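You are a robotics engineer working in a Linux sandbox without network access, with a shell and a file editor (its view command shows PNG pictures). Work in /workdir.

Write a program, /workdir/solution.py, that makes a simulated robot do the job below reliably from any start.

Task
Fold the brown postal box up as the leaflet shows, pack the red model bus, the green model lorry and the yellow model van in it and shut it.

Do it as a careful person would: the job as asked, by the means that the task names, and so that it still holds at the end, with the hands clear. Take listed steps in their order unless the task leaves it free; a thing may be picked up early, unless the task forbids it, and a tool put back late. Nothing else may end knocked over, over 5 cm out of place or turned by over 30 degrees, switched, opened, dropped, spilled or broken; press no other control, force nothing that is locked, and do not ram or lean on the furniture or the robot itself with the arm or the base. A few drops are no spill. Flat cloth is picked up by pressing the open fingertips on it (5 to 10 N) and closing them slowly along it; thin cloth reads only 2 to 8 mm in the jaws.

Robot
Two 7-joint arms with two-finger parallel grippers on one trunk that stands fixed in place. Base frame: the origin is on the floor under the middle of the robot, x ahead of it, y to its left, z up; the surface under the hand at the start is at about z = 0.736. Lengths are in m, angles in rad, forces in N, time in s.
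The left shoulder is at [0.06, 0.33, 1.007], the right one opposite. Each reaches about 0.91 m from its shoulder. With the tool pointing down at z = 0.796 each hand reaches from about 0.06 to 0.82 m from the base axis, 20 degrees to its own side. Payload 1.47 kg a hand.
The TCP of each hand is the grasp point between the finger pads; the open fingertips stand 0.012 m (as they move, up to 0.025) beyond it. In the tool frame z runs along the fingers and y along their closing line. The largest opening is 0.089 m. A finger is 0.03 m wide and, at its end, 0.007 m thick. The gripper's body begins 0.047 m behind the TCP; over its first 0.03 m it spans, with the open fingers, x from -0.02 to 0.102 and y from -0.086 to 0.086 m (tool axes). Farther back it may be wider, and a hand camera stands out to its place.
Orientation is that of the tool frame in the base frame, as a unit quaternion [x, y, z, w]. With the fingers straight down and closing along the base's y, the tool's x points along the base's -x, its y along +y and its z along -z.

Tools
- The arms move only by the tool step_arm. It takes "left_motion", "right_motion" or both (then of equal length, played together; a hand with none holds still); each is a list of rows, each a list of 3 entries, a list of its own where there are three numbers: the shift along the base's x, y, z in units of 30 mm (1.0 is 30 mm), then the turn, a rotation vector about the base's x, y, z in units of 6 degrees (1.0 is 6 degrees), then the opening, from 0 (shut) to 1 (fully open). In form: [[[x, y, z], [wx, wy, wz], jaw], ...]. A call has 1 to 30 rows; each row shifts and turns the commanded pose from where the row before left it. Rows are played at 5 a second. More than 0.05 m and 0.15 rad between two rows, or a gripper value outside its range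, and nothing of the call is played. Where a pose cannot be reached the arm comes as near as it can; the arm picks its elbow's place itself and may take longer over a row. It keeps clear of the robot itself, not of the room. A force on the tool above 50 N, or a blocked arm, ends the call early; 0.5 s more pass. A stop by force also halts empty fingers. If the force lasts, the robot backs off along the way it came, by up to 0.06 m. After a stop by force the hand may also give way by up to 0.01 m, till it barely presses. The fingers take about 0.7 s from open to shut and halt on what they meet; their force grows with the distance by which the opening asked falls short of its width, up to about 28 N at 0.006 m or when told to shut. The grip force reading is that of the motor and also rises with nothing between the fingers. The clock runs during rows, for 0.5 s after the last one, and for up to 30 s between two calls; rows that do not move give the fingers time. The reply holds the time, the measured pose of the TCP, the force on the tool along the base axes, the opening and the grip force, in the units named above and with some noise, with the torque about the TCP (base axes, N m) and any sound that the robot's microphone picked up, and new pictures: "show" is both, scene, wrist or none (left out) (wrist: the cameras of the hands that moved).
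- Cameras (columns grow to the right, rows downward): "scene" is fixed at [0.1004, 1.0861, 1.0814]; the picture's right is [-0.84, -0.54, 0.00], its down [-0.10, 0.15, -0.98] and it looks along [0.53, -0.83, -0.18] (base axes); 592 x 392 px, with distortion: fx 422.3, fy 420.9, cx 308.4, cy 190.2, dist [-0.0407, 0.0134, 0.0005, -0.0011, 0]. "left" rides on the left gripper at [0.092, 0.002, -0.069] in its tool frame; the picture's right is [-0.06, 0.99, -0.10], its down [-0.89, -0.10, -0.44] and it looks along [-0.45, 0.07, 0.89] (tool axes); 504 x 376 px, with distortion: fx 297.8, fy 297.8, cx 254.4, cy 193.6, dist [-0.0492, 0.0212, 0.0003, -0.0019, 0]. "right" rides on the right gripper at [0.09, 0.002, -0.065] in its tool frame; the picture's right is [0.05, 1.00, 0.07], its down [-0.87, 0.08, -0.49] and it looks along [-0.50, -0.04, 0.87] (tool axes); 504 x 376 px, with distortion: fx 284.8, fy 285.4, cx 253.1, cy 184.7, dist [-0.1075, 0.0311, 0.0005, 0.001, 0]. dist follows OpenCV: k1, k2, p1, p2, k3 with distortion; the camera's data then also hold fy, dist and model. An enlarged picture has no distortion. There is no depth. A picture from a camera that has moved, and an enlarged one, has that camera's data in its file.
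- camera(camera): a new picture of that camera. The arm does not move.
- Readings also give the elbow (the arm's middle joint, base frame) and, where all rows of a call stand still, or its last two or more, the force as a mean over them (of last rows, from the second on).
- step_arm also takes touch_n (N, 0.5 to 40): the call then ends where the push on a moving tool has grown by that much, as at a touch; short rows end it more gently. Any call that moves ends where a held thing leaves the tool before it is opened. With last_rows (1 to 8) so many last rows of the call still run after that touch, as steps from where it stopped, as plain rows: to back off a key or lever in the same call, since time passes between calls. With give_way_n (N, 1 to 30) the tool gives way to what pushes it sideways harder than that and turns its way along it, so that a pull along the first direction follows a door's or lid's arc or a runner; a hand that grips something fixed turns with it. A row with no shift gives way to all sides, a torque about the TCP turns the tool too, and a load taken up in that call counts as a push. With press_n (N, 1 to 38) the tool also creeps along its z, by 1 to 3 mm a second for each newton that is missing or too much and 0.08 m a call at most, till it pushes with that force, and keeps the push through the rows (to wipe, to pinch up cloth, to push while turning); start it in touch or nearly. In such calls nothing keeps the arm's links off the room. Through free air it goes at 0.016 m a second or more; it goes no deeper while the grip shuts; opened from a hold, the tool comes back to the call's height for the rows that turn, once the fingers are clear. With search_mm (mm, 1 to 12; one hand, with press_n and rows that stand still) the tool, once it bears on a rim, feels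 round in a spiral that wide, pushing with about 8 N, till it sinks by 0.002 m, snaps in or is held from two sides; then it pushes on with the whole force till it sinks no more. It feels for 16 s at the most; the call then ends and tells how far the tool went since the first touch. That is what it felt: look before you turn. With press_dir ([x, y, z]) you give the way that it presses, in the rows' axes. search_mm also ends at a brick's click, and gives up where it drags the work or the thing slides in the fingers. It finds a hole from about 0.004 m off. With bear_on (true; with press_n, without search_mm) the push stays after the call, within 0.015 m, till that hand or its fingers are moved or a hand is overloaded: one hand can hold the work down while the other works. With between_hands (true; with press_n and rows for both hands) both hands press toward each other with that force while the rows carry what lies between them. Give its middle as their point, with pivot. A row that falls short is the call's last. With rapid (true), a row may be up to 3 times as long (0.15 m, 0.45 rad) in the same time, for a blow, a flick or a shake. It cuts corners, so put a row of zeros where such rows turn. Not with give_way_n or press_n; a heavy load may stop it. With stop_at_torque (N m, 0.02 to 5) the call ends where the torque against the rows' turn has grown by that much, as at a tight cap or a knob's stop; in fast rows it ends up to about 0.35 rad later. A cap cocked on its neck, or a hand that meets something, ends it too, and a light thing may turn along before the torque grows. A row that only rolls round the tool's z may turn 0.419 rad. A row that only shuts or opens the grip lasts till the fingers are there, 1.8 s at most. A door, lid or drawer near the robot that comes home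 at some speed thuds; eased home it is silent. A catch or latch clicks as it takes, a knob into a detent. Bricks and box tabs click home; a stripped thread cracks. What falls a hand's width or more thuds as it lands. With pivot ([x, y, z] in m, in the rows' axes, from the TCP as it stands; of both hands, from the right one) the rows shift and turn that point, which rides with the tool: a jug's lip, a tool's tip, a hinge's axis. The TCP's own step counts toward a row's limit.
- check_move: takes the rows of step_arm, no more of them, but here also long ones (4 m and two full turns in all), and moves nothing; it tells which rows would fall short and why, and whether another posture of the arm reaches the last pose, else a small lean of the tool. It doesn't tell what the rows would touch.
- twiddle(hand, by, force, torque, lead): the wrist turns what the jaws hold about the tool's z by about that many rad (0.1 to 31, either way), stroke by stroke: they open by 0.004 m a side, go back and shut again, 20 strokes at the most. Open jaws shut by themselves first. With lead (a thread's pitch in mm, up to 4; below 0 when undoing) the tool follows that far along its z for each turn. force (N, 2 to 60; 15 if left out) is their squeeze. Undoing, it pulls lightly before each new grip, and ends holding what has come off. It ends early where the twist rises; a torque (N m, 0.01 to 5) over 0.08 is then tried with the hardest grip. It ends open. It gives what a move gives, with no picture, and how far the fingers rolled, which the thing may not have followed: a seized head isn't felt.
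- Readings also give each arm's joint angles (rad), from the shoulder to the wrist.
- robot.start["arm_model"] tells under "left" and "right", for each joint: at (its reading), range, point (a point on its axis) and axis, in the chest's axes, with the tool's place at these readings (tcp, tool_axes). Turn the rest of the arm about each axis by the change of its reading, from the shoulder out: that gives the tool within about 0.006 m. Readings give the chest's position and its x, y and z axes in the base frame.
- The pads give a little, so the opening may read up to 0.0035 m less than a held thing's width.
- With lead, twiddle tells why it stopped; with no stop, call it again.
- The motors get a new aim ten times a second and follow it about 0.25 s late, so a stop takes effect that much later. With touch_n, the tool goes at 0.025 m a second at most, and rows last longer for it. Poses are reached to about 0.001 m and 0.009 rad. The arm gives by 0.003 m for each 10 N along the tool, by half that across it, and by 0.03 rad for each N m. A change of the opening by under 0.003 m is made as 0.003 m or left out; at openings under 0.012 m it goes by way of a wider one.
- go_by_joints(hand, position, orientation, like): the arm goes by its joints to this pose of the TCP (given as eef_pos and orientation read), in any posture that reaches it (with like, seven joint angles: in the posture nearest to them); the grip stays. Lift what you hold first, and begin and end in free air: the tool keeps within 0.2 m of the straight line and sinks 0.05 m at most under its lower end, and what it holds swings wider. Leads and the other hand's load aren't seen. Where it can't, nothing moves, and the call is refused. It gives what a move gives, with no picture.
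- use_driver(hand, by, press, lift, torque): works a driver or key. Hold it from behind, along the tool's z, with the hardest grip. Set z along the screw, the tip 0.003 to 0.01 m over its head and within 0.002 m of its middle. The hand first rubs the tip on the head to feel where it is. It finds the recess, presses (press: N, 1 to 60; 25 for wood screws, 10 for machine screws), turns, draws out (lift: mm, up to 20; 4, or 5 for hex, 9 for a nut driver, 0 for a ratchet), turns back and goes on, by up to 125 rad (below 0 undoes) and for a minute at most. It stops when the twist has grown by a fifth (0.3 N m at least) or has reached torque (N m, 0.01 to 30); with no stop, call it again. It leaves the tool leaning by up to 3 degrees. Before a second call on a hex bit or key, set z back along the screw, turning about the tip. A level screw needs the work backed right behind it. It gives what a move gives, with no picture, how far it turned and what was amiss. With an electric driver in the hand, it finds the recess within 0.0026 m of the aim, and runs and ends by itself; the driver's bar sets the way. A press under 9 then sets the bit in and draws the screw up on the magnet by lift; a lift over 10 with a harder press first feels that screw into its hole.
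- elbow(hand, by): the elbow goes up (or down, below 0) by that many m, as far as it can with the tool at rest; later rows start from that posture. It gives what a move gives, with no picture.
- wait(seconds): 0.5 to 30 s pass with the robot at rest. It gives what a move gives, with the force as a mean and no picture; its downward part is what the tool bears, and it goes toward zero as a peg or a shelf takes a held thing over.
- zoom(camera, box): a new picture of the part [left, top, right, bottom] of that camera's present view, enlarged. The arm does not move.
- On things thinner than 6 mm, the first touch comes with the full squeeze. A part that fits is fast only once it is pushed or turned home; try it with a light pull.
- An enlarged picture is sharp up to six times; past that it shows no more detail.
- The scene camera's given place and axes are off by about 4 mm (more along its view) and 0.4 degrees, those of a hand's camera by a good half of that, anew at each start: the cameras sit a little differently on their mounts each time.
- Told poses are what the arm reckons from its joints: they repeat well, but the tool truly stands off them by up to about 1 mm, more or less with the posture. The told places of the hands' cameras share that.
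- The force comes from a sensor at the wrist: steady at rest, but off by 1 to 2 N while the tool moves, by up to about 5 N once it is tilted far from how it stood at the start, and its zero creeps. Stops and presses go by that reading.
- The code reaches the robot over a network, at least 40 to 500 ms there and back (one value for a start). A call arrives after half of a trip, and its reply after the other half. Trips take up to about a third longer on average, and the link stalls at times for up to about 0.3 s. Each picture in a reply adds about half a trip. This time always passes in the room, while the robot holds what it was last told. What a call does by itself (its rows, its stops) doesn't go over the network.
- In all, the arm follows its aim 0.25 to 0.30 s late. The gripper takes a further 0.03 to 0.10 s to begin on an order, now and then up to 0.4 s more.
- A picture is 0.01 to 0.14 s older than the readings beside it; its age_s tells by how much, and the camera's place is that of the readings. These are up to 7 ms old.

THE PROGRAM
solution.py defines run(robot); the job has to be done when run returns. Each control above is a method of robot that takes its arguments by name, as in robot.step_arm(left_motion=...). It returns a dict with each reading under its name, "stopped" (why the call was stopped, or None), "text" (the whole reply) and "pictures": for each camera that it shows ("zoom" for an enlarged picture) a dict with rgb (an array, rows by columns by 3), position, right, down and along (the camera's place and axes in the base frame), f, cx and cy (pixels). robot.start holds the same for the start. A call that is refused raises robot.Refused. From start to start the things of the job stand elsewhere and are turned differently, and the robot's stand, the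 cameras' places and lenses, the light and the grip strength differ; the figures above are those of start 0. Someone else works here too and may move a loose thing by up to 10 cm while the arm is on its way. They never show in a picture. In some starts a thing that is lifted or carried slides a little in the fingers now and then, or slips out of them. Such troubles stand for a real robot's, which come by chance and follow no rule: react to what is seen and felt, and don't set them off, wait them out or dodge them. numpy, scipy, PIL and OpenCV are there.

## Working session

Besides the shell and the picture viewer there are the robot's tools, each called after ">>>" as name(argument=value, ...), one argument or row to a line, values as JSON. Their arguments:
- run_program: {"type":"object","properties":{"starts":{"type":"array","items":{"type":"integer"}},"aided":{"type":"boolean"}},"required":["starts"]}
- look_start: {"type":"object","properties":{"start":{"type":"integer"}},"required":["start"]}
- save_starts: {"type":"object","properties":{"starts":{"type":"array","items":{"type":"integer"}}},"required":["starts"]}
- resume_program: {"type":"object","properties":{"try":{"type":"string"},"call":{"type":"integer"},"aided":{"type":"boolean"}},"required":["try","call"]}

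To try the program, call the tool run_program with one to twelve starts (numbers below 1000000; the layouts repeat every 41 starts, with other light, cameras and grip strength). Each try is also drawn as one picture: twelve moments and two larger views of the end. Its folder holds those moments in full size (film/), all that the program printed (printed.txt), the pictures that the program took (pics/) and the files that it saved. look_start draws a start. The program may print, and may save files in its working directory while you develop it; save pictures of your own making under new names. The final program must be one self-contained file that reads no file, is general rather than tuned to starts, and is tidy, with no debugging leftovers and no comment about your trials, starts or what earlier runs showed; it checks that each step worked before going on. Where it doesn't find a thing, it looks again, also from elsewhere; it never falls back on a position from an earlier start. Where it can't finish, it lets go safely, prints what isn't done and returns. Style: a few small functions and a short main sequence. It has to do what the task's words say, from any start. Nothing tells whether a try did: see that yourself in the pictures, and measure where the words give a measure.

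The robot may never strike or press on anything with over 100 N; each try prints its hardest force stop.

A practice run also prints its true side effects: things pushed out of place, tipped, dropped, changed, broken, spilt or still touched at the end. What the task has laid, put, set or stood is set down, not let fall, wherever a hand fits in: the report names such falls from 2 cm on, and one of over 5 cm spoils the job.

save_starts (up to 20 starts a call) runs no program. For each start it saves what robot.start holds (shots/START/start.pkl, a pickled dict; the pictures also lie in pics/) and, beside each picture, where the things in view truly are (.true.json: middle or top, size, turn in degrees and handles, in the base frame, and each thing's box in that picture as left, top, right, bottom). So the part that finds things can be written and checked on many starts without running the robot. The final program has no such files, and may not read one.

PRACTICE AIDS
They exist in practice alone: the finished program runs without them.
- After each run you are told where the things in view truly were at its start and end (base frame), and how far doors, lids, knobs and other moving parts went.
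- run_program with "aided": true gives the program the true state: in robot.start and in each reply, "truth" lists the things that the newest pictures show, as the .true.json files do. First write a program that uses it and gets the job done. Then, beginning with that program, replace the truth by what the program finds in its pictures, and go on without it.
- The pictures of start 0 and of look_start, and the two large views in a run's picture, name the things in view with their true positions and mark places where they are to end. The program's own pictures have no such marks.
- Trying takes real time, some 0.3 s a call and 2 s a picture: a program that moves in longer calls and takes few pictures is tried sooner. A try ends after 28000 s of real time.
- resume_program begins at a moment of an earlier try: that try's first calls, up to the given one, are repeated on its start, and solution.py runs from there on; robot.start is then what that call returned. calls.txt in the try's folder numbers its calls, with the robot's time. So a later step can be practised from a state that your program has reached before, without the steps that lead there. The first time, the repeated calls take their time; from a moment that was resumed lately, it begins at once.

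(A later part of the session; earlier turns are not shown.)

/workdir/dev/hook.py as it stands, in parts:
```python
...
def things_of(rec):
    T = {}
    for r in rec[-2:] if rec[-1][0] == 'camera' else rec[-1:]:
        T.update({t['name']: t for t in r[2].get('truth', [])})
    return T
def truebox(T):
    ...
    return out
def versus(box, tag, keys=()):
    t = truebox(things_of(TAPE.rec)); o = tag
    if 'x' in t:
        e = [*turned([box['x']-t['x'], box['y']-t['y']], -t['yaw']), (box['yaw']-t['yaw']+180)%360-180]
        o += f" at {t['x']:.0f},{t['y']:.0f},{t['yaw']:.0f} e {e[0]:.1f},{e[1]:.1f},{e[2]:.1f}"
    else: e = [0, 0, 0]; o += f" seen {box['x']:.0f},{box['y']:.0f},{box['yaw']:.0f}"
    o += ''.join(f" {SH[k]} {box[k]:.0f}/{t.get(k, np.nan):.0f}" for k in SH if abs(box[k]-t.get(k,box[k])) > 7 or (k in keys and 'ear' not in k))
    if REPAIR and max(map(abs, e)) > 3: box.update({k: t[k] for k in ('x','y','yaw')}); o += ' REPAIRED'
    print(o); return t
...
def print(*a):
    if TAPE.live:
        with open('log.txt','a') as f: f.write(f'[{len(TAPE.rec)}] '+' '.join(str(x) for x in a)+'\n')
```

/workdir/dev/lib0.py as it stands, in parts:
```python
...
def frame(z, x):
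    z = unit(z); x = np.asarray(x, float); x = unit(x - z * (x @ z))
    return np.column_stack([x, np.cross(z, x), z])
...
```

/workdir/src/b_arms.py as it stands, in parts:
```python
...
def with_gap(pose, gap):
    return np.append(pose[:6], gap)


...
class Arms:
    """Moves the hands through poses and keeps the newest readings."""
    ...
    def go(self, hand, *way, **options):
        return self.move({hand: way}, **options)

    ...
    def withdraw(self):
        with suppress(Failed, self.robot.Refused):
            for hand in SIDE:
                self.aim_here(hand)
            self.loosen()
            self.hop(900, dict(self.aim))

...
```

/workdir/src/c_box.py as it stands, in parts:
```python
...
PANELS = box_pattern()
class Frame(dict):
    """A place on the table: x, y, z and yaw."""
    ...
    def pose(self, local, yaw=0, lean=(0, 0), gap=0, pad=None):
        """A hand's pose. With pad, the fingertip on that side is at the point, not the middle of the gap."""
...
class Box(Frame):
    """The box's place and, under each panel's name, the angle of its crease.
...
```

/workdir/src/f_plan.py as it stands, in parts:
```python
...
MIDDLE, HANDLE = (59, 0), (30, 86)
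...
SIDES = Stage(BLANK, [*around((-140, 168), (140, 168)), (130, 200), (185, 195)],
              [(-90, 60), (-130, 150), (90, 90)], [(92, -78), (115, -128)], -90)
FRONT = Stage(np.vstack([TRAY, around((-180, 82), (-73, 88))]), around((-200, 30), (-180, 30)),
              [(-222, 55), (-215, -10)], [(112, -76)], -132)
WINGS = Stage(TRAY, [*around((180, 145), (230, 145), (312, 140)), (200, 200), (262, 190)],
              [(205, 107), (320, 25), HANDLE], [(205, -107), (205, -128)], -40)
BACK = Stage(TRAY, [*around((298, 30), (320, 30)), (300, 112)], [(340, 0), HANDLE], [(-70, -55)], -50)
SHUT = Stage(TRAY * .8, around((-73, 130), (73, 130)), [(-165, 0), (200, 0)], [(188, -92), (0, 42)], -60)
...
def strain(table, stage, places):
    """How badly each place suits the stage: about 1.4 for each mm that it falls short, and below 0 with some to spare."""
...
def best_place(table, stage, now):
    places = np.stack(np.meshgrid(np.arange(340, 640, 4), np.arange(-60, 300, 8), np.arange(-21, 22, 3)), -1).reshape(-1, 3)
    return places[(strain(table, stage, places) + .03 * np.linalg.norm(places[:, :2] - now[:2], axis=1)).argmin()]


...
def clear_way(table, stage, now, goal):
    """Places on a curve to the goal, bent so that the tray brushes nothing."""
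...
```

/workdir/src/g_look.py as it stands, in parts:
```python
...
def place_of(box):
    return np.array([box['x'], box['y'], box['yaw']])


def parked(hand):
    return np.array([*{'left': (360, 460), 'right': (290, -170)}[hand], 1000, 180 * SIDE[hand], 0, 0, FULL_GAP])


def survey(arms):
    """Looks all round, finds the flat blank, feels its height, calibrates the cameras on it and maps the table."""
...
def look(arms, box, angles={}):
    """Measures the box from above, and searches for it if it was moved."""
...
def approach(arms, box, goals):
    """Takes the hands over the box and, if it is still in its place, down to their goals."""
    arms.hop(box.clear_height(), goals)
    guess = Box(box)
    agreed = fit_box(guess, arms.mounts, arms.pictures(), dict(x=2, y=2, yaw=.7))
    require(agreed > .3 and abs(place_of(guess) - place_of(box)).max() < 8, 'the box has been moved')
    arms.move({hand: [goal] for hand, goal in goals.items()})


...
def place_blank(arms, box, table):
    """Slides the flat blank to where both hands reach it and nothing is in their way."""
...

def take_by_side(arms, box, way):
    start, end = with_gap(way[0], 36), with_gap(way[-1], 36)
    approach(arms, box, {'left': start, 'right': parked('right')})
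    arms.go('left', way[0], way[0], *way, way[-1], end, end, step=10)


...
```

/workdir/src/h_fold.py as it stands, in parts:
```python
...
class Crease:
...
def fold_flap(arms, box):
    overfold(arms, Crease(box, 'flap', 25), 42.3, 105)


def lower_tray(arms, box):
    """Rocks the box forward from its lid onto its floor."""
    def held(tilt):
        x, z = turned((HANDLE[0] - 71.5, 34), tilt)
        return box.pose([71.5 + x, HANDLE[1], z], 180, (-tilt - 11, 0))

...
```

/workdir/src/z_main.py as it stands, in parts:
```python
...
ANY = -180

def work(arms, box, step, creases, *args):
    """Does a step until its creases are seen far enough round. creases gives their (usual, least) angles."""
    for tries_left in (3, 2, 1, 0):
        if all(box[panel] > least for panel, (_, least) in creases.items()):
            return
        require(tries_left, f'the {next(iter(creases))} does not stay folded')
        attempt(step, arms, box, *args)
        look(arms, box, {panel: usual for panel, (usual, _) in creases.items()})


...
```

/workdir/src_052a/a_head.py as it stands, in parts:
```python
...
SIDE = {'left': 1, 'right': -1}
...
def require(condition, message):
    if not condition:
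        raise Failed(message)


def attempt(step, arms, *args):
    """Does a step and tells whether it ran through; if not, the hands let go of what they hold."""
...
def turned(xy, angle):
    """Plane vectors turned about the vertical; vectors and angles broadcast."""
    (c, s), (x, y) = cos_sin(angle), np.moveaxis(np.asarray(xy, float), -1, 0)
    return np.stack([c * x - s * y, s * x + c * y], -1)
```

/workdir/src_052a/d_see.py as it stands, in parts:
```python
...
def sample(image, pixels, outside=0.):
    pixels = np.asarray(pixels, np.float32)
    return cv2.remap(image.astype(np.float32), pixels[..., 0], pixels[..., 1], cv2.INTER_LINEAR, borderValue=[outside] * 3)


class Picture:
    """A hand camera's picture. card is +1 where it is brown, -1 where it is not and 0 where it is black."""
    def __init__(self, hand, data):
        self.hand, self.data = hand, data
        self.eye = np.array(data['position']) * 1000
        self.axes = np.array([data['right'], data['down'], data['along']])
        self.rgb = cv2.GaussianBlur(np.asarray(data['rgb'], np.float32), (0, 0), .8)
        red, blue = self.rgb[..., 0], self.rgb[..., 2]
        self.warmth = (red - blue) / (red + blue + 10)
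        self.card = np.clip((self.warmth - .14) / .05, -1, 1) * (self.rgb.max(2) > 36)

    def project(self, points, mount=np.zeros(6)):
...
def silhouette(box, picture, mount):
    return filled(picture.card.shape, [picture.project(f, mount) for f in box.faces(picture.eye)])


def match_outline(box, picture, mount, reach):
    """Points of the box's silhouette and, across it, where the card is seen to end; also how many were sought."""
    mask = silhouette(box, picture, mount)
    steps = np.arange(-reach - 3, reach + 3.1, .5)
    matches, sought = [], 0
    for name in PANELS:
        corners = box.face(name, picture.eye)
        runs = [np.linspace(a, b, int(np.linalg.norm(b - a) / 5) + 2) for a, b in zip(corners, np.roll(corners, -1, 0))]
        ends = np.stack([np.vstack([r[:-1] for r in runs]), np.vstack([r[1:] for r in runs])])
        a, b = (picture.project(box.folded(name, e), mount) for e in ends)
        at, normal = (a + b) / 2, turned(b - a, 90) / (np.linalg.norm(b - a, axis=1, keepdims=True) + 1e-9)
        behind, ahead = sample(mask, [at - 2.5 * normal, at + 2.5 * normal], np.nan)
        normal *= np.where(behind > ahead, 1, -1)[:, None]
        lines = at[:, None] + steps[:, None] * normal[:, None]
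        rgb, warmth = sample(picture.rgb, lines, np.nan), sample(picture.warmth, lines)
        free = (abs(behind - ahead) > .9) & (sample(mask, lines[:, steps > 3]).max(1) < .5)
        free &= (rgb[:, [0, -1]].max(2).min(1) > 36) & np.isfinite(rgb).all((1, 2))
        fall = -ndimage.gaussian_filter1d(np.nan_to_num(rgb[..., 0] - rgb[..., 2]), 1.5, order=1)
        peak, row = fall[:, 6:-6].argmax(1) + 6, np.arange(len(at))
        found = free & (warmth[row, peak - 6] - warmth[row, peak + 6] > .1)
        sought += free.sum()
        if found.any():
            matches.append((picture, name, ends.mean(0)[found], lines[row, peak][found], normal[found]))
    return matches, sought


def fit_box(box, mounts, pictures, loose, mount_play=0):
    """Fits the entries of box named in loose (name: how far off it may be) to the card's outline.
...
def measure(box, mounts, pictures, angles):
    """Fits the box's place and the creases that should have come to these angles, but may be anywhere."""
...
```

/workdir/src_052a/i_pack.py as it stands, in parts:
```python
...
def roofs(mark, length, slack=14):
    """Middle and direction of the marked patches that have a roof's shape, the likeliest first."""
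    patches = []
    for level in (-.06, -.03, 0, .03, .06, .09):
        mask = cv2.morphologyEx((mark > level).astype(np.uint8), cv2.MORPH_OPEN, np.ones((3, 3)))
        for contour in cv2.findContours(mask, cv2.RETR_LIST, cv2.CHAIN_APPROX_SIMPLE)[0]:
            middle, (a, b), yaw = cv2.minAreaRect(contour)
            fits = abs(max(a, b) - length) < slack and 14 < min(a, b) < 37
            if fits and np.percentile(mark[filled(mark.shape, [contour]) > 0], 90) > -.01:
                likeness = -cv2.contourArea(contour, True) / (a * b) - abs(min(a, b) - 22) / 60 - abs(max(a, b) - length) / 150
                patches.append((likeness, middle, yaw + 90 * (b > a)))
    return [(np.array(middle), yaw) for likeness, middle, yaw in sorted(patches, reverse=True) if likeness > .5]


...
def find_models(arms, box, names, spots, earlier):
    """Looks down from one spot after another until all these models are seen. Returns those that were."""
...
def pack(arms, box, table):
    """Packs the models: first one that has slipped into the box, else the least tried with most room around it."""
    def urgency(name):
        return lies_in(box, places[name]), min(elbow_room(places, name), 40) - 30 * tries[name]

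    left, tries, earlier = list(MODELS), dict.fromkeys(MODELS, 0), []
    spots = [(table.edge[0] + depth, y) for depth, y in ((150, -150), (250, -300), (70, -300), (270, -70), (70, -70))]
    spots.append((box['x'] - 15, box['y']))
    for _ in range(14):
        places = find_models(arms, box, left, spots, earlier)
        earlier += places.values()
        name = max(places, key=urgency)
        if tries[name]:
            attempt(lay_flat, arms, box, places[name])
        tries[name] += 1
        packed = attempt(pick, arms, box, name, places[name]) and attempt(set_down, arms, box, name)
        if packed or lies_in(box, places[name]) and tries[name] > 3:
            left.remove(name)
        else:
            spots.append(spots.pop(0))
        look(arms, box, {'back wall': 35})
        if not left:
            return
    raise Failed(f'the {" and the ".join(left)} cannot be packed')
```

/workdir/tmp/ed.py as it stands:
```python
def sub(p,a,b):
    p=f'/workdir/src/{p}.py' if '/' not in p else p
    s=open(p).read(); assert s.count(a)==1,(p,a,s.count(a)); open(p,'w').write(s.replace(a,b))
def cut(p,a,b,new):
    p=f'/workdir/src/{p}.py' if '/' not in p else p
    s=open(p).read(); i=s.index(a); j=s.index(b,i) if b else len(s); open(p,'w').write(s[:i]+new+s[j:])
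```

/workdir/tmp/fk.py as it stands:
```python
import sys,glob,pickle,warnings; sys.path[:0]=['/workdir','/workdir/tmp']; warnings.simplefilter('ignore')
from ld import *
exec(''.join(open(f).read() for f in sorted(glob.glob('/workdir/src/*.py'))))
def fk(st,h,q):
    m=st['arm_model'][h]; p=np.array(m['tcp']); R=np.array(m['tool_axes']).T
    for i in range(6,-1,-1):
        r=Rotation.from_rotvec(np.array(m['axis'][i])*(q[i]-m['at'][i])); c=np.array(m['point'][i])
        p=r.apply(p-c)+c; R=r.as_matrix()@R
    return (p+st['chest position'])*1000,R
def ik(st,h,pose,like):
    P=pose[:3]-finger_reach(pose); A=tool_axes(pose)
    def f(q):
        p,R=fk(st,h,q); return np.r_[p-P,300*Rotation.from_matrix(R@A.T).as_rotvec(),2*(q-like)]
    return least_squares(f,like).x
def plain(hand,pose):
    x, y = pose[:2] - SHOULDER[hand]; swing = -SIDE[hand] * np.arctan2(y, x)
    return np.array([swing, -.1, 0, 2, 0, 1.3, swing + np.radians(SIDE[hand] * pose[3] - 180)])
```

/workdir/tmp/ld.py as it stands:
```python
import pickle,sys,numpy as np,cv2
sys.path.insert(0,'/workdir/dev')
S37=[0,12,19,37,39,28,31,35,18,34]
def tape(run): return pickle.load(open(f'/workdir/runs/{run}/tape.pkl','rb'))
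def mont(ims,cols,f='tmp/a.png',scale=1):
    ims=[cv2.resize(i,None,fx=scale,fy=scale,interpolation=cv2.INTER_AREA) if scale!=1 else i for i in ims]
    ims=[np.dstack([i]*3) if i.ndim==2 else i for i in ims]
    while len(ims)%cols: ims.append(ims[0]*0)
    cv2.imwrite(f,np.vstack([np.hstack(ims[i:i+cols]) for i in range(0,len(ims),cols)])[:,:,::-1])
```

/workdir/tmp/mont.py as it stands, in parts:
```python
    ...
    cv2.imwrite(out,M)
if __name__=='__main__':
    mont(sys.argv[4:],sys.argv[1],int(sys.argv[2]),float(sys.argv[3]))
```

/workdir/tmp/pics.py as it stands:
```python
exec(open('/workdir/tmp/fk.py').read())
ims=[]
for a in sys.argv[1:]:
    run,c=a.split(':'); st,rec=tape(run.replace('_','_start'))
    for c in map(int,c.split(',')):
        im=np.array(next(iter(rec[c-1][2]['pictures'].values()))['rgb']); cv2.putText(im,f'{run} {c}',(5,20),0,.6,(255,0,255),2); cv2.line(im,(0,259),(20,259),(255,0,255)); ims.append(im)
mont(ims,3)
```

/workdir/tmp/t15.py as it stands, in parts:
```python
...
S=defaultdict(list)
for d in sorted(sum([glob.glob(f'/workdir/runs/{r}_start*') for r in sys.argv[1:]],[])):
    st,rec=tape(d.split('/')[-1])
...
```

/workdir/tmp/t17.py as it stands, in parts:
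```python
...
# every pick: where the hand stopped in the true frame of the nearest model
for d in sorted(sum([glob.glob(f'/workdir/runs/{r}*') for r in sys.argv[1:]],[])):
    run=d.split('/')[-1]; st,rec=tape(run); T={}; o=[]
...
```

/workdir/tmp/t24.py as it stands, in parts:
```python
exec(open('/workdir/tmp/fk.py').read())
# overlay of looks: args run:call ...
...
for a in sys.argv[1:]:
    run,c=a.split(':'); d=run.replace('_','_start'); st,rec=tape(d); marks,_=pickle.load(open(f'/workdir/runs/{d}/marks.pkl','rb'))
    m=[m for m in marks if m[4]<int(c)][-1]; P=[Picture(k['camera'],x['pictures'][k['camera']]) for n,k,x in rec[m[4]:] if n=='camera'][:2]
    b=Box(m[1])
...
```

View /workdir/tmp/a.png

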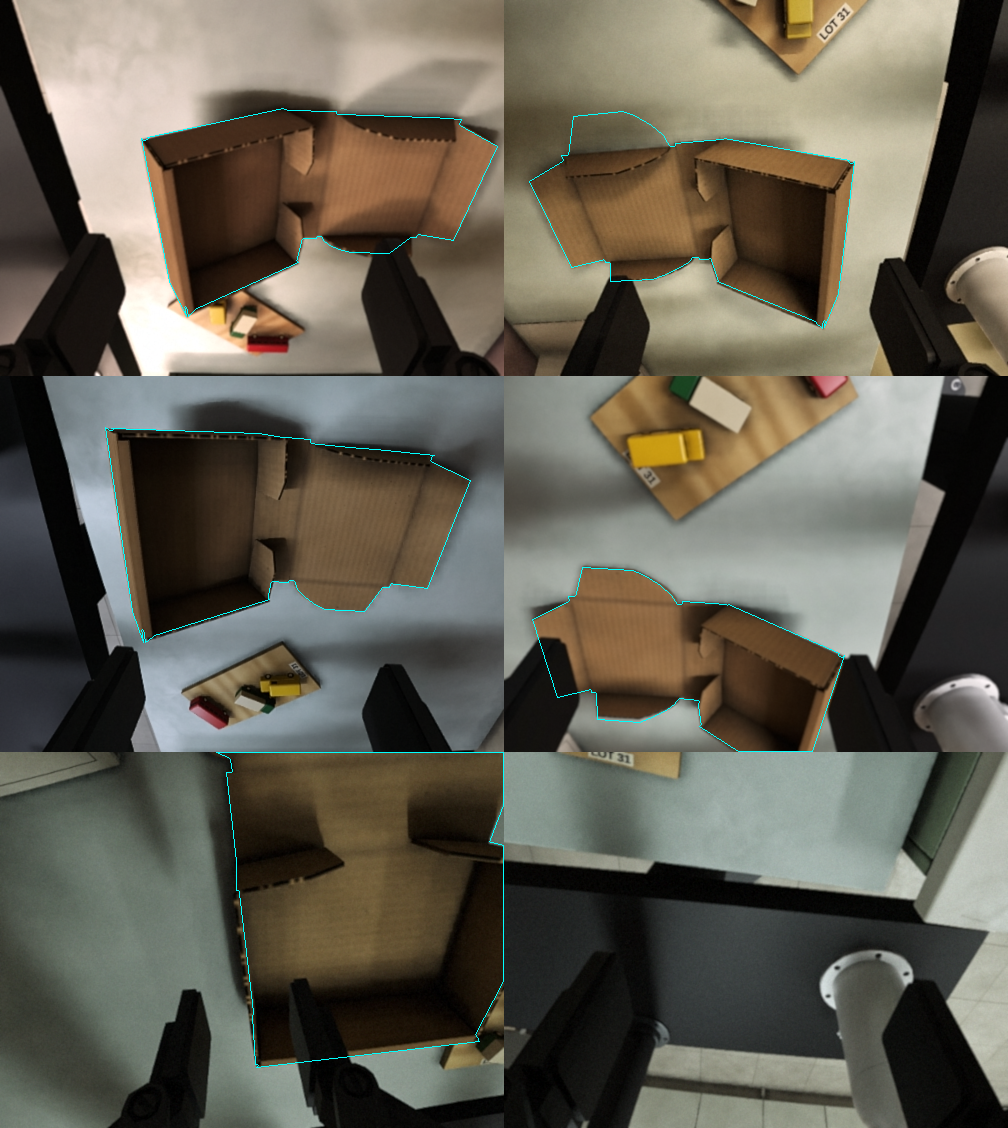

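```bash
cd /workdir && cat > tmp/t25.py <<'E'
exec(open('/workdir/tmp/fk.py').read())
from multiprocessing import Pool
def one(d):
    st,rec=tape(d); marks,_=pickle.load(open(f'/workdir/runs/{d}/marks.pkl','rb'))
    out=[]
    for m in [m for m in marks if m[0]=='look'][::3]:
        P=[Picture(k['camera'],x['pictures'][k['camera']]) for n,k,x in rec[m[4]:] if n=='camera'][:2]
        i=marks.index(m)
        if i+1>=len(marks): continue
        b=Box(dict.fromkeys(PANELS,0),**marks[i+1][1])
        for p in P:
            s=silhouette(b,p,m[3][p.hand]); lit=p.rgb.max(2)>36
            ins=ndimage.binary_erosion(s,iterations=4)&lit; ring=ndimage.binary_dilation(s,iterations=40)&~ndimage.binary_dilation(s,iterations=4)&lit
            out.append([*np.percentile(p.warmth[ring],[50,75]),*np.percentile(p.warmth[ins],[5,50]),*np.percentile(p.warmth[lit],[25,50])])
    return d,np.array(out)
if __name__=='__main__':
    D=[d.split('/')[-1] for r in ('046','047','050','051','053') for d in glob.glob(f'/workdir/runs/{r}_start*')]
    R=dict(Pool(8).map(one,D)); pickle.dump(R,open('tmp/warm.pkl','wb'))
    A=np.vstack(list(R.values()))
    print(np.percentile(A,[0,1,10,50,90,99,100],axis=0).round(2))
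    print('rel to p25');print(np.percentile(A-A[:,4:5],[0,1,10,50,90,99,100],axis=0).round(2))
    for d,a in R.items():
        if a[:,0].max()>.11 or a[:,2].min()<.2: print(d,a[:,0].max().round(2),a[:,2].min().round(2))
E
time python3 tmp/t25.py; nproc; free -g | head -2
```

```text
2
               total        used        free      shared  buff/cache   available
Mem:               3           0           2           0           1           3Traceback (most recent call last):
  File "/workdir/tmp/t25.py", line 19, in <module>
    A=np.vstack(list(R.values()))
    return _nx.concatenate(arrs, 0, dtype=dtype, casting=casting)
           ~~~~~~~~~~~~~~~^^^^^^^^^^^^^^^^^^^^^^^^^^^^^^^^^^^^^^^
ValueError: all the input array dimensions except for the concatenation axis must match exactly, but along dimension 1, the array at index 0 has size 6 and the array at index 12 has size 0

real	1m59.292s
user	3m19.299s
sys	0m29.466s
```

```bash
cd /workdir && cat > tmp/t26.py <<'E'
import pickle,numpy as np
R={k:v for k,v in pickle.load(open('tmp/warm.pkl','rb')).items() if len(v)}
A=np.vstack(list(R.values())); print(len(R),len(A),'ring50 ring75 card5 card50 lit25 lit50')
print(np.percentile(A,[0,1,10,50,90,99,100],axis=0).round(2))
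print('rel to p25');print(np.percentile(A-A[:,4:5],[0,1,10,50,90,99,100],axis=0).round(2))
print('rel to p50');print(np.percentile(A-A[:,5:6],[0,1,10,50,90,99,100],axis=0).round(2))
for d,a in R.items():
    if a[:,0].max()>.11 or a[:,2].min()<.18: print(d,a[:,0].max().round(2),a[:,2].min().round(2),a[:,3].min().round(2))
E
python3 tmp/t26.py
```

```text
53 800 ring50 ring75 card5 card50 lit25 lit50
[[-0.1  -0.09  0.15  0.18 -0.1  -0.1 ]
 [-0.09 -0.08  0.17  0.19 -0.1  -0.08]
 [-0.06 -0.05  0.22  0.25 -0.06 -0.05]
 [-0.01  0.01  0.26  0.28 -0.02  0.01]
 [ 0.04  0.06  0.32  0.35  0.04  0.09]
 [ 0.11  0.13  0.38  0.42  0.1   0.24]
 [ 0.14  0.18  0.41  0.44  0.11  0.33]]
rel to p25
[[-0.01 -0.    0.08  0.24  0.    0.  ]
 [-0.01 -0.    0.23  0.25  0.    0.01]
 [-0.    0.01  0.25  0.28  0.    0.01]
 [ 0.    0.02  0.28  0.3   0.    0.03]
 [ 0.01  0.06  0.32  0.34  0.    0.07]
 [ 0.03  0.08  0.36  0.39  0.    0.25]
 [ 0.04  0.1   0.38  0.41  0.    0.29]]
rel to p50
[[-0.3  -0.29 -0.01  0.01 -0.29  0.  ]
 [-0.25 -0.25  0.    0.02 -0.25  0.  ]
 [-0.07 -0.05  0.2   0.22 -0.07  0.  ]
 [-0.02 -0.    0.25  0.27 -0.03  0.  ]
 [-0.    0.03  0.3   0.32 -0.01  0.  ]
 [ 0.01  0.06  0.32  0.36 -0.01  0.  ]
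 [ 0.02  0.09  0.35  0.39 -0.    0.  ]]
046_start15 -0.03 0.17 0.21
047_start25 0.14 0.34 0.39
050_start31 -0.03 0.16 0.18
051_start106 -0.08 0.15 0.18
053_start154 0.12 0.19 0.35
```

```bash
cd /workdir && rm -rf src_053 && cp -r src src_053 && cat > tmp/ext.py <<'E'
# extracts looks/glances (pictures + truth) of runs into small pickles
exec(open('/workdir/tmp/fk.py').read())
import os
src=open('/workdir/dev/hook.py').read(); exec(src[:src.index('def versus')])
os.makedirs('tmp/looks',exist_ok=True)
for r in sys.argv[1:]:
  for d in glob.glob(f'/workdir/runs/{r}*'):
    d=d.split('/')[-1]
    st,rec=tape(d); marks,_=pickle.load(open(f'/workdir/runs/{d}/marks.pkl','rb')); out=[]
    for m in marks:
        I=[i for i in range(m[4],len(rec)) if rec[i][0]=='camera'][:2]
        if len(I)<2: continue
        out.append((m[0],{'floor':0,**m[1]},m[2][0] if m[2] else {},m[3],[(rec[i][1]['camera'],rec[i][2]['pictures'][rec[i][1]['camera']]) for i in I],truebox(things_of(rec[:I[1]+1])),I[1]+1,rec[I[1]][2]['where']))
    pickle.dump(out,open(f'tmp/looks/{d}.pkl','wb'))
E
python3 tmp/ext.py 053_ 047_start25 050_start31 051_start106 046_start15 051_start100 051_start121; ls -la tmp/looks; df -h . | tail -1
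cat > tmp/ev.py <<'E'
# ev.py SRC tag [pattern]: replays looks and glances
import sys,glob,pickle,warnings,os; warnings.simplefilter('ignore')
os.environ['OMP_NUM_THREADS']=os.environ['OPENBLAS_NUM_THREADS']='1'
exec(''.join(open(f).read() for f in sorted(glob.glob(f'/workdir/{sys.argv[1]}/*.py'))))
from multiprocessing import Pool
cv2.setNumThreads(1)
def one(f):
    out=[]
    for kind,b,ang,mounts,P,t,call,where in pickle.load(open(f,'rb')):
        if len(sys.argv)>4 and kind!=sys.argv[4]: continue
        P=[Picture(*p) for p in P]; b=Box(b)
        q=measure(b,mounts,P,ang) if kind=='look' else fit_box(b,mounts,P,dict(x=2,y=2,yaw=.7))
        e=max(abs(b['x']-t['x']),abs(b['y']-t['y']),abs((b['yaw']-t['yaw']+180)%360-180)) if 'x' in t and b['floor']>-10 else np.nan
        out.append((f.split('/')[-1][:-4].replace('start',''),call,kind,q,e,{k:(round(b[k]),t.get(k)) for k in ang},where))
    return out
if __name__=='__main__':
    R=sum(Pool(2).map(one,sorted(glob.glob(f'tmp/looks/{sys.argv[3] if len(sys.argv)>3 else ""}*.pkl')),1),[])
    pickle.dump(R,open(f'tmp/ev_{sys.argv[2]}.pkl','wb'))
E
time python3 tmp/ev.py src_053 old
```

```text
total 563676
drwxr-xr-x 2 agent agent     4096 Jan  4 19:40 .
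drwxr-xr-x 3 agent agent     4096 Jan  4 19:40 ..
-rw-r--r-- 1 agent agent 37567552 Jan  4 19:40 046_start15.pkl
-rw-r--r-- 1 agent agent 39844367 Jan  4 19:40 047_start25.pkl
-rw-r--r-- 1 agent agent 37568376 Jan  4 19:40 050_start31.pkl
-rw-r--r-- 1 agent agent 46674516 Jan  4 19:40 051_start100.pkl
-rw-r--r-- 1 agent agent 40982843 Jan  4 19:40 051_start106.pkl
-rw-r--r-- 1 agent agent 43259418 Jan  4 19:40 051_start121.pkl
-rw-r--r-- 1 agent agent 53505103 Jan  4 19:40 053_start125.pkl
-rw-r--r-- 1 agent agent 45536132 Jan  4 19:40 053_start154.pkl
-rw-r--r-- 1 agent agent 55781995 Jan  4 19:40 053_start41.pkl
-rw-r--r-- 1 agent agent 59196757 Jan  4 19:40 053_start44.pkl
-rw-r--r-- 1 agent agent 59197164 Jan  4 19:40 053_start59.pkl
-rw-r--r-- 1 agent agent 58058304 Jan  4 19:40 053_start60.pkl
/dev/vda        252G   11G   71G  14% /
real	3m47.774s
user	7m29.364s
sys	0m1.595s
```

```bash
cd /workdir && cat > tmp/e1.py <<'E'
exec(open('/workdir/tmp/ed.py').read())
sub('d_see','''        red, blue = self.rgb[..., 0], self.rgb[..., 2]
        self.warmth = (red - blue) / (red + blue + 10)
        self.card = np.clip((self.warmth - .14) / .05, -1, 1) * (self.rgb.max(2) > 36)
''','''        red, blue, lit = self.rgb[..., 0], self.rgb[..., 2], self.rgb.max(2) > 36
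        blue = blue * np.percentile(np.append((red / (blue + 1))[lit], 1), 25)  # The grey table tells the colour cast.
        self.brown, self.warmth = red - blue, (red - blue) / (red + blue + 10)
        self.card = np.clip((self.warmth - .16) / .05, -1, 1) * lit
''')
sub('d_see','''np.nan_to_num(rgb[..., 0] - rgb[..., 2])''','''sample(picture.brown, lines)''')
E
cat tmp/ed.py; python3 tmp/e1.py; time python3 tmp/ev.py src new
cat > tmp/cmp.py <<'E'
import pickle,sys,numpy as np
A,B=(pickle.load(open(f'tmp/ev_{t}.pkl','rb')) for t in sys.argv[1:3])
K={b[:2] for b in B}; A=[a for a in A if a[:2] in K]
for kind in ('look','glance'):
    for R in (A,B):
        X=np.array([r[3:5] for r in R if r[2]==kind]); 
        if len(X): print(kind,len(X),'q',np.percentile(X[:,0],[0,1,5,20,50]).round(2),'e',np.nanpercentile(X[:,1],[50,90,99,100]).round(2))
for a,b in zip(A,B):
    bad=lambda r:{k:v for k,v in r[5].items() if v[1] is not None and abs(v[0]-v[1])>8 and 'ear' not in k and k not in('wall top','floor')}
    if min(a[3],b[3])<(.76 if a[2]=='look' else .42) or bad(a) or bad(b) or max(a[4],b[4])>2.5: print(*a[:3],f'{a[3]:.2f}>{b[3]:.2f} {a[4]:.1f}>{b[4]:.1f}',bad(a) or '',bad(b) or '',a[6].split('>')[-4:-1] if a[2]=='glance' else '')
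E
python3 tmp/cmp.py old new
```

```text
def sub(p,a,b):
    p=f'/workdir/src/{p}.py' if '/' not in p else p
    s=open(p).read(); assert s.count(a)==1,(p,a,s.count(a)); open(p,'w').write(s.replace(a,b))
def cut(p,a,b,new):
    p=f'/workdir/src/{p}.py' if '/' not in p else p
    s=open(p).read(); i=s.index(a); j=s.index(b,i) if b else len(s); open(p,'w').write(s[:i]+new+s[j:])
look 280 q [0.04 0.06 0.11 0.85 0.93] e [  1.02  13.1   64.3  222.94]
look 280 q [0.04 0.06 0.1  0.85 0.93] e [  1.07  13.52  63.97 219.58]
glance 230 q [0.3  0.55 0.62 0.75 0.84] e [1.15 2.24 3.04 6.47]
glance 230 q [0.5  0.53 0.6  0.74 0.84] e [1.09 2.22 2.91 3.37]
046_15 27 look 0.13>0.13 45.3>44.7   
046_15 240 glance 0.70>0.70 2.7>2.0   ['raise_back_wall', 'carry_up', 'set_about']
047_25 110 glance 0.86>0.93 2.6>2.6   ['place_tray', 'attempt', 'drag_tray']
047_25 135 look 0.93>0.96 0.6>0.7 {'inner wall': (279, 83.5)}  
047_25 150 look 0.81>0.95 0.9>0.7 {'inner wall': (5, 65.7)}  
047_25 172 look 0.91>0.98 0.3>0.6 {'inner wall': (30, 93.1)} {'inner wall': (28, 93.1)} 
047_25 210 look 0.89>0.92 1.2>1.5 {'right wing': (151, 96.2)}  
050_31 30 look 0.13>0.12 41.3>41.2   
050_31 39 look 0.08>0.09 28.2>28.7   
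050_31 48 look 0.06>0.06 43.8>43.6   
050_31 57 look 0.13>0.47 12.0>2.3   
050_31 66 look 0.12>0.11 64.7>64.5   
050_31 212 look 0.79>0.75 0.3>0.4  {'inner wall': (130, 92.8)} 
051_100 30 look 0.11>0.10 19.0>17.8   
051_100 39 look 0.13>0.13 14.2>12.4   
051_100 186 look 0.91>0.91 1.1>1.0 {'front wall': (39, 48.0), 'inner wall': (94, 66.3)} {'inner wall': (95, 66.3)} 
051_100 260 glance 0.81>0.88 2.7>2.6   ['fold_flap', 'overfold', 'set_about']
051_100 280 glance 0.78>0.72 2.6>2.5   ['raise_back_wall', 'carry_up', 'set_about']
051_106 70 glance 0.80>0.79 2.6>2.5   ['attempt', 'fold_ears', 'set_about']
051_106 181 glance 0.68>0.59 0.8>2.9   ['place_tray', 'attempt', 'drag_tray']
051_121 30 look 0.04>0.04 222.9>219.6   
051_121 39 look 0.08>0.08 25.8>25.7   
051_121 119 glance 0.68>0.53 6.5>1.2   ['place_tray', 'attempt', 'drag_tray']
051_121 161 look 0.96>0.97 0.7>0.7  {'inner wall': (91, 67.5)} 
051_121 185 look 0.76>0.76 0.5>0.2   
051_121 188 glance 0.72>0.72 2.6>3.4   ['place_tray', 'attempt', 'drag_tray']
051_121 233 look 0.89>0.90 0.8>0.9  {'right wing': (141, 98.6)} 
053_125 31 look 0.70>0.73 1.3>1.1   
053_125 200 glance 0.92>0.93 2.9>2.3   ['lift_flap', 'overfold', 'set_about']
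053_125 220 glance 0.86>0.88 3.0>2.5   ['raise_back_wall', 'carry_up', 'set_about']
053_154 30 look 0.13>0.12 42.8>42.8   
053_154 39 look 0.05>0.06 31.1>31.0   
053_154 48 look 0.06>0.05 39.0>40.7   
053_154 57 look 0.54>0.25 2.9>8.6   
053_154 66 look 0.12>0.12 64.0>63.6   
053_154 212 look 0.89>0.79 1.1>1.4 {'inner wall': (26, 91.9)}  
053_154 262 look 0.76>0.78 1.4>1.6  {'flap': (30, 40.0)} 
053_154 301 look 0.82>0.88 nan>nan {'right wing': (-15, 97.9)} {'right wing': (79, 97.9)} 
053_154 321 look 0.78>0.90 nan>nan {'right wing': (5, 103.1)}  
053_154 341 look 0.77>0.89 nan>nan {'right wing': (-20, 103.1)}  
053_41 181 look 0.97>0.92 0.9>1.4 {'inner wall': (32, 93.7)}  
053_41 215 glance 0.72>0.75 2.2>2.6   ['raise_back_wall', 'carry_up', 'set_about']
053_41 309 glance 0.75>0.69 2.8>2.4   ['attempt', 'drag_tray', 'take_by_side']
053_41 315 look 0.64>0.72 1.5>1.0   
053_41 407 look 0.08>0.10 33.0>28.2 {'back wall': (-21, 26.9)} {'back wall': (-18, 26.9)} 
053_41 555 look 0.13>0.04 40.0>58.7 {'lid': (72, 53.6), 'back wall': (98, 51.5), 'flap': (42, -49.1)} {'lid': (85, 53.6), 'back wall': (91, 51.5), 'flap': (-4, -49.1)} 
053_44 29 look 0.11>0.10 25.7>25.7   
053_44 38 look 0.11>0.11 27.8>28.5   
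053_44 47 look 0.08>0.08 53.9>55.4   
053_44 57 look 0.18>0.18 30.4>30.2   
053_44 67 look 0.41>0.42 19.6>14.7   
053_44 376 look 0.76>0.61 2.2>0.6   
053_59 29 look 0.40>0.11 4.0>42.8   
053_59 38 look 0.07>0.06 29.3>31.2   
053_59 47 look 0.09>0.10 26.0>26.6   
053_59 182 glance 0.73>0.77 2.7>2.4   ['attempt', 'lock_inner_wall', 'set_about']
053_60 29 look 0.09>0.09 26.3>26.3   
053_60 38 look 0.06>0.06 54.0>53.8   
053_60 48 look 0.14>0.13 15.4>15.8   
053_60 57 look 0.08>0.08 68.5>68.5   
053_60 186 glance 0.61>0.60 3.1>3.1   ['attempt', 'lock_inner_wall', 'set_about']
053_60 207 look 0.87>0.85 0.2>0.3  {'inner wall': (109, 93.4)} 
053_60 210 glance 0.30>0.50 0.5>0.6   ['attempt', 'drag_tray', 'take_by_side']
053_60 249 glance 0.75>0.78 2.7>2.8   ['raise_back_wall', 'carry_up', 'set_about']
053_60 351 look 0.73>0.72 0.5>0.6   
real	3m42.055s
user	7m17.807s
sys	0m2.441s
```

```bash
cd /workdir && for r in $(grep -l "has been moved" runs/0[45]*/log.txt); do echo == $r; grep -B2 -A1 "has been moved" $r | cut -c1-150; done; python3 tmp/pics.py 053_44:473,475,477,479,481,483
```

```text
== runs/044_start1/log.txt
[102] look 0.97x2 at 425,279,-1 e -1.2,0.3,-0.0
[102] goal [516 172  -6] strain 147.0 -2.0
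[105] A step was broken off: the box has been moved.
[108] look 0.97x2 at 425,279,-1 e -1.2,0.5,-0.0
== runs/046_start11/log.txt
[313] look 0.93x2 at 372,108,0 e -0.8,0.7,-0.2 BW 33/nan FL 51/58
[313] goal [432 124   0] strain -3.0 -6.0
[318] A step was broken off: the lorry has been moved.
[321] look 0.94x2 at 372,108,0 e -0.6,-0.3,0.1 BW 33/nan
--
[394] A step was broken off: something is in the way beside the bus.
[398] look 0.97x2 at 372,108,0 e -0.9,0.6,-0.1 BW 33/nan
[403] A step was broken off: the lorry has been moved.
[406] look 0.97x2 at 372,108,0 e -0.9,0.3,0.0 BW 33/nan
== runs/046_start16/log.txt
[171] look 0.95x2 at 515,149,0 e -0.7,0.4,-0.4 LS 81/89 LFE 81/90 FW 88/89 WT 121/87 IW 95/92
[171] goal [456 116   0] strain 72.0 -6.0
[174] A step was broken off: the box has been moved.
[177] look 0.84x2 at 515,149,0 e -1.7,0.3,-0.3
== runs/053_start60/log.txt
[207] look 0.87x2 at 524,135,-9 e -0.0,0.2,0.1 LS 81/89 LFE 80/90 FW 90/89 WT 15/86 IW 86/93
[207] goal [340 172   0] strain 189.0 -6.0
[210] A step was broken off: the box has been moved.
[213] look 0.92x2 at 524,135,-9 e -0.9,1.7,-0.1
```

View /workdir/tmp/a.png

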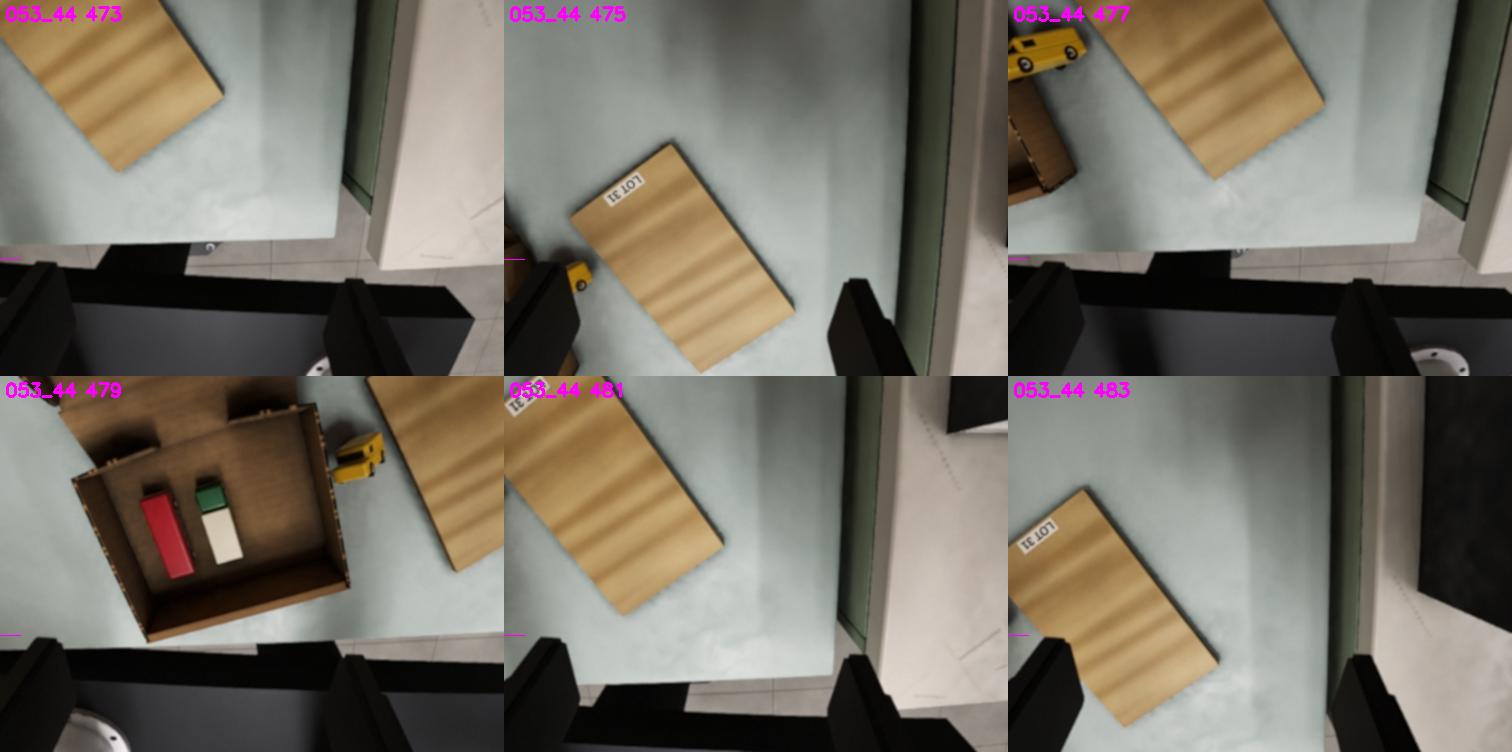

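```bash
cd /workdir && cat tmp/t13.py; cat tmp/t12.py; python3 tmp/ext.py 046_start16 044_start1 2>&1 | tail -1; ls tmp/looks; python3 tmp/ev.py src_053 old2 04[46]_start1 glance;  python3 tmp/ev.py src new2 04[46]_start1 glance; python3 tmp/cmp.py old2 new2
```

```text
exec(open('/workdir/tmp/fk.py').read())
from collections import Counter
from multiprocessing import Pool
def one(d):
    C=Counter(); o=[]
    st,rec=tape(d.split('/')[-1]); z0=[t for t in st['truth'] if t['name']=='brown postal box'][0]['centre'][2]*1000-1.5
    for i,(n,k,r) in enumerate(rec):
        if n!='camera' or not('find_m' in r['where'] or 'pick' in r['where'] or '048' in d and rec[i-1][2]['right_width']>.08): continue
        p=Picture('right',r['pictures']['right']); T={t['name'].split()[-1]:t for t in r['truth']}
        pk='pick' in r['where']; c=lambda n:np.array(T[n]['centre'])*1000 if n in T else np.zeros(3)
        names=[min(MODELS,key=lambda n:np.linalg.norm(c(n)[:2]-np.array(rec[i-1][2]['right_eef_pos'][:2])*1000))] if pk else MODELS
        for n,sl in product(names,(14,) if pk else (14,55)):
            s=see_model(p,np.zeros(6),n,z0+9,sl); e=abs(turned(place_of(s)[:2]-c(n)[:2],-T.get(n,{'yaw':0})['yaw'])) if s else None
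            ok=None if e is None else bool((e<((10,4) if pk else (20,20))).all())
            C[n,'pick' if pk else sl,ok]+=1
            if ok is False or pk and not s: o.append(f"{d[-11:]} {i+1} {n} {'pick' if pk else sl} {e if e is None else e.round()}")
    return C,o
R=Pool(8).map(one,sorted(sum([glob.glob(f'/workdir/runs/{a}_start*') for a in sys.argv[1:]],[])))
print('; '.join(sum([r[1] for r in R],[]))); print(sorted(sum([r[0] for r in R],Counter()).items(),key=str))
exec(open('/workdir/tmp/fk.py').read())
from collections import Counter
C=Counter(); crops=[]; E=[]
for d in sorted(glob.glob('/workdir/runs/048_start*')):
    st,rec=tape(d.split('/')[-1]); z0=[t for t in st['truth'] if t['name']=='brown postal box'][0]['centre'][2]*1000-1.5; had=set()
    for i,(n,k,r) in enumerate(rec):
        if n!='camera': continue
        p=Picture('right',r['pictures']['right']); far=rec[i-1][2]['right_width']>.08
        for t in r['truth']:
            n=t['name'].split()[-1]; c=np.array(t.get('centre',[0,0,0]))*1000
            if n not in MODELS: continue
            u,v=p.project(c).round().astype(int)
            if not(45<u<459 and 45<v<230) or (not far and np.linalg.norm(c[:2]-np.array(rec[i-1][2]['right_eef_pos'][:2])*1000)>15): continue
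            pose='end' if c[2]-z0>30 else 'up' if t['tilt']<30 else 'side' if t['tilt']<150 else 'down'
            s=see_model(p,np.zeros(6),n,z0+9); ok='-'
            if s:
                e=[*turned(place_of(s)[:2]-c[:2],-t['yaw']),(s['yaw']-t['yaw']+90)%180-90]; ok='ok' if abs(e[0])<11 and abs(e[1])<5.5 and abs(e[2])<10 else 'bad'
            C[n,pose,'F' if far else 'N',ok]+=1
            if (n,pose,far,ok) not in had and pose!='up' and (ok!='ok' or not far):
                had.add((n,pose,far,ok)); im=np.pad(r['pictures']['right']['rgb'],((70,70),(70,70),(0,0)))[v:v+140,u:u+140].copy(); cv2.putText(im,f'{n[0]} {pose} {ok}',(2,12),0,.45,(0,0,255),1); crops.append(im)
print(' '.join(f'{"/".join(k)}={v}' for k,v in sorted(C.items())))
crops+=[crops[0]*0]*(-len(crops)%8)
cv2.imwrite('/workdir/tmp/a.png',np.vstack([np.hstack(crops[i:i+8]) for i in range(0,len(crops),8)])[:,:,::-1])
044_start1.pkl
044_start19.pkl
046_start15.pkl
046_start16.pkl
047_start25.pkl
050_start31.pkl
051_start100.pkl
051_start106.pkl
051_start121.pkl
053_start125.pkl
053_start154.pkl
053_start41.pkl
053_start44.pkl
053_start59.pkl
053_start60.pkl
glance 60 q [0.48 0.52 0.6  0.68 0.83] e [ 1.13  2.75  8.17 12.92]
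glance 60 q [0.45 0.46 0.55 0.69 0.82] e [1.08 2.78 6.82 9.14]
044_1 85 glance 0.93>0.92 2.7>2.8   ['attempt', 'fold_ears', 'set_about']
044_1 105 glance 0.83>0.81 4.9>5.2   ['place_tray', 'attempt', 'drag_tray']
044_1 111 glance 0.92>0.88 3.9>3.9   ['place_tray', 'attempt', 'drag_tray']
044_1 231 glance 0.74>0.73 2.7>1.0   ['fold_flap', 'overfold', 'set_about']
046_15 240 glance 0.70>0.70 2.7>2.0   ['raise_back_wall', 'carry_up', 'set_about']
046_16 88 glance 0.79>0.77 3.5>3.5   ['attempt', 'fold_ears', 'set_about']
046_16 108 glance 0.84>0.85 2.6>2.5   ['place_tray', 'attempt', 'drag_tray']
046_16 174 glance 0.62>0.53 12.9>9.1   ['place_tray', 'attempt', 'drag_tray']
046_16 271 glance 0.65>0.66 3.0>3.1   ['place_tray', 'attempt', 'drag_tray']
046_16 326 glance 0.57>0.57 2.8>2.8   ['attempt', 'shut', 'swing_lid_over']
```

```bash
cd /workdir && cat > tmp/e2.py <<'E'
exec(open('/workdir/tmp/ed.py').read())
sub('g_look','.max() < 8,','.max() < 10,')
cut('g_look','def take_by_side',None,'''def on_handle(frame, tilt, lean=0):
    """The grip on the left side wall of a tray that is rocked back by that much."""
    x, z = turned((HANDLE[0] - 71.5, 34), tilt)
    return frame.pose([71.5 + x, HANDLE[1], z], 180, (lean, 0))


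def take_by_side(arms, box, way):
    start, end = with_gap(way[0], 36), with_gap(way[-1], 36)
    approach(arms, box, {'left': start, 'right': parked('right')})
    arms.go('left', way[0], way[0], *way, way[-1], end, end, step=10)


def drag_tray(arms, box, places):
    take_by_side(arms, box, [on_handle(Frame(x=x, y=y, z=box['z'], yaw=yaw), box['floor']) for x, y, yaw in places])
    box['x'], box['y'], box['yaw'] = places[-1]


def place_tray(arms, box, table, stage):
    """Takes the tray by a side wall to a place that suits the stage."""
    goal = best_place(table, stage, place_of(box))
    for _ in range(4):
        if strain(table, stage, place_of(box)) < max(strain(table, stage, goal) + 7, 1):
            return
        attempt(drag_tray, arms, box, clear_way(table, stage, place_of(box), goal))
        look(arms, box)


def make_room(arms, box, table, stage):
    if box['left side'] < 70:
        place_blank(arms, box, table)
    elif box['lid'] < 20:
        place_tray(arms, box, table, stage)


''')
cut('h_fold','    def held(tilt)',None,'''    take_by_side(arms, box, [on_handle(box, tilt, -tilt - 11) for tilt in np.linspace(box['floor'], 0, 12)])


''')
sub('h_fold',"42.3, 105)","42.3, 118)")
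cut('z_main','def work',None,'''def work(arms, box, table, stage, *steps):
    """Does each step until its creases are seen far enough round, and keeps the box where there is room for it.

    A step is a function, the (usual, least) angles of its creases, and perhaps the hand that does it.
    """
    settled = np.inf
    for step, creases, *hand in steps:
        for tries_left in (3, 2, 1, 0):
            if all(box[panel] > least for panel, (_, least) in creases.items()):
                break
            require(tries_left, f'the {next(iter(creases))} does not stay folded')
            if abs(place_of(box) - settled).max() > 10:
                make_room(arms, box, table, stage)
                settled = place_of(box)
            attempt(step, arms, box, *hand)
            look(arms, box, {panel: usual for panel, (usual, _) in creases.items()})


def left_and_right(step, creases):
    return [(step, {panel.format(hand): angles for panel, angles in creases.items()}, hand) for hand in SIDE]


def fold_box(arms, box, table):
    work(arms, box, table, SIDES,
         *left_and_right(fold_side, {'{} side': (85, 78), '{} front ear': (-20, ANY), '{} back ear': (-20, ANY)}),
         *left_and_right(fold_ears, {'{} front ear': (85, 70), '{} back ear': (85, 65)}))
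    work(arms, box, table, FRONT,
         (fold_inner_wall, {'inner wall': (85, 60), 'front wall': (0, ANY)}),
         (raise_front_wall, {'front wall': (41, 25), 'inner wall': (65, ANY)}),
         (lock_inner_wall, {'front wall': (90, 78), 'wall top': (87, ANY), 'inner wall': (93, ANY)}))
    box.update({panel: 90 for panel in PANELS if re.search('side|front|top|inner', panel)})
    work(arms, box, table, BACK,
         (lift_flap, {'flap': (75, 55)}),
         (raise_back_wall, {'back wall': (35, 22), 'flap': (30, ANY)}))
    work(arms, box, table, WINGS,
         *left_and_right(fold_wing, {'{} wing': (95, 74), 'floor': (-35, ANY)}),
         (fold_flap, {'flap': (55, 45), 'floor': (-35, ANY)}),
         (lower_tray, {'floor': (0, -10), 'back wall': (35, ANY)}))
    box.update({'floor': 0, 'back wall': box['back wall'] + box['floor']})


def run(robot):
    arms, to_do = Arms(robot), 'folding, packing and shutting the box'
    try:
        box, table = survey(arms)
        fold_box(arms, box, table)
        to_do = 'packing and shutting the box'
        pack(arms, box, table)
        to_do = 'shutting the box'
        work(arms, box, table, SHUT, (shut, {'lid': (93, 85), 'back wall': (88, 80), 'flap': (87, ANY)}))
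    except (Failed, robot.Refused) as trouble:
        print(f'Not done: {to_do}, because {trouble}.')
        arms.withdraw()
''')
sub('i_pack','''    spots.append((box['x'] - 15, box['y']))
    for _ in range(14):
        places = find_models(arms, box, left, spots, earlier)
''','''    for _ in range(14):
        place_tray(arms, box, table, SHUT)
        places = find_models(arms, box, left, spots + [(box['x'] - 15, box['y'] + y) for y in (0, -150)], earlier)
''')
sub('i_pack','''14 < min(a, b) < 37''','''14 < min(a, b) < 32 + slack / 3''')
sub('i_pack','''if likeness > .5]''','''if likeness > .64 - slack / 100]''')
E
python3 tmp/e2.py; sed -i 's/Pool(8)/Pool(2)/' tmp/t13.py; time python3 tmp/t13.py 053
```

```text
053_start41 391 bus pick None; 053_start41 422 bus pick None; 053_start41 443 bus pick None; 053_start44 401 van pick None; 053_start44 452 lorry 55 [21.  3.]; 053_start59 371 lorry 55 [27.  4.]
[(('bus', 'pick', None), 3), (('bus', 'pick', True), 9), (('bus', 14, None), 55), (('bus', 14, True), 26), (('bus', 55, None), 55), (('bus', 55, True), 26), (('lorry', 'pick', True), 13), (('lorry', 14, None), 30), (('lorry', 14, True), 51), (('lorry', 55, False), 2), (('lorry', 55, None), 26), (('lorry', 55, True), 53), (('van', 'pick', None), 1), (('van', 'pick', True), 8), (('van', 14, None), 51), (('van', 14, True), 30), (('van', 55, None), 42), (('van', 55, True), 39)]
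real	0m21.180s
user	0m32.403s
sys	0m3.763s
```

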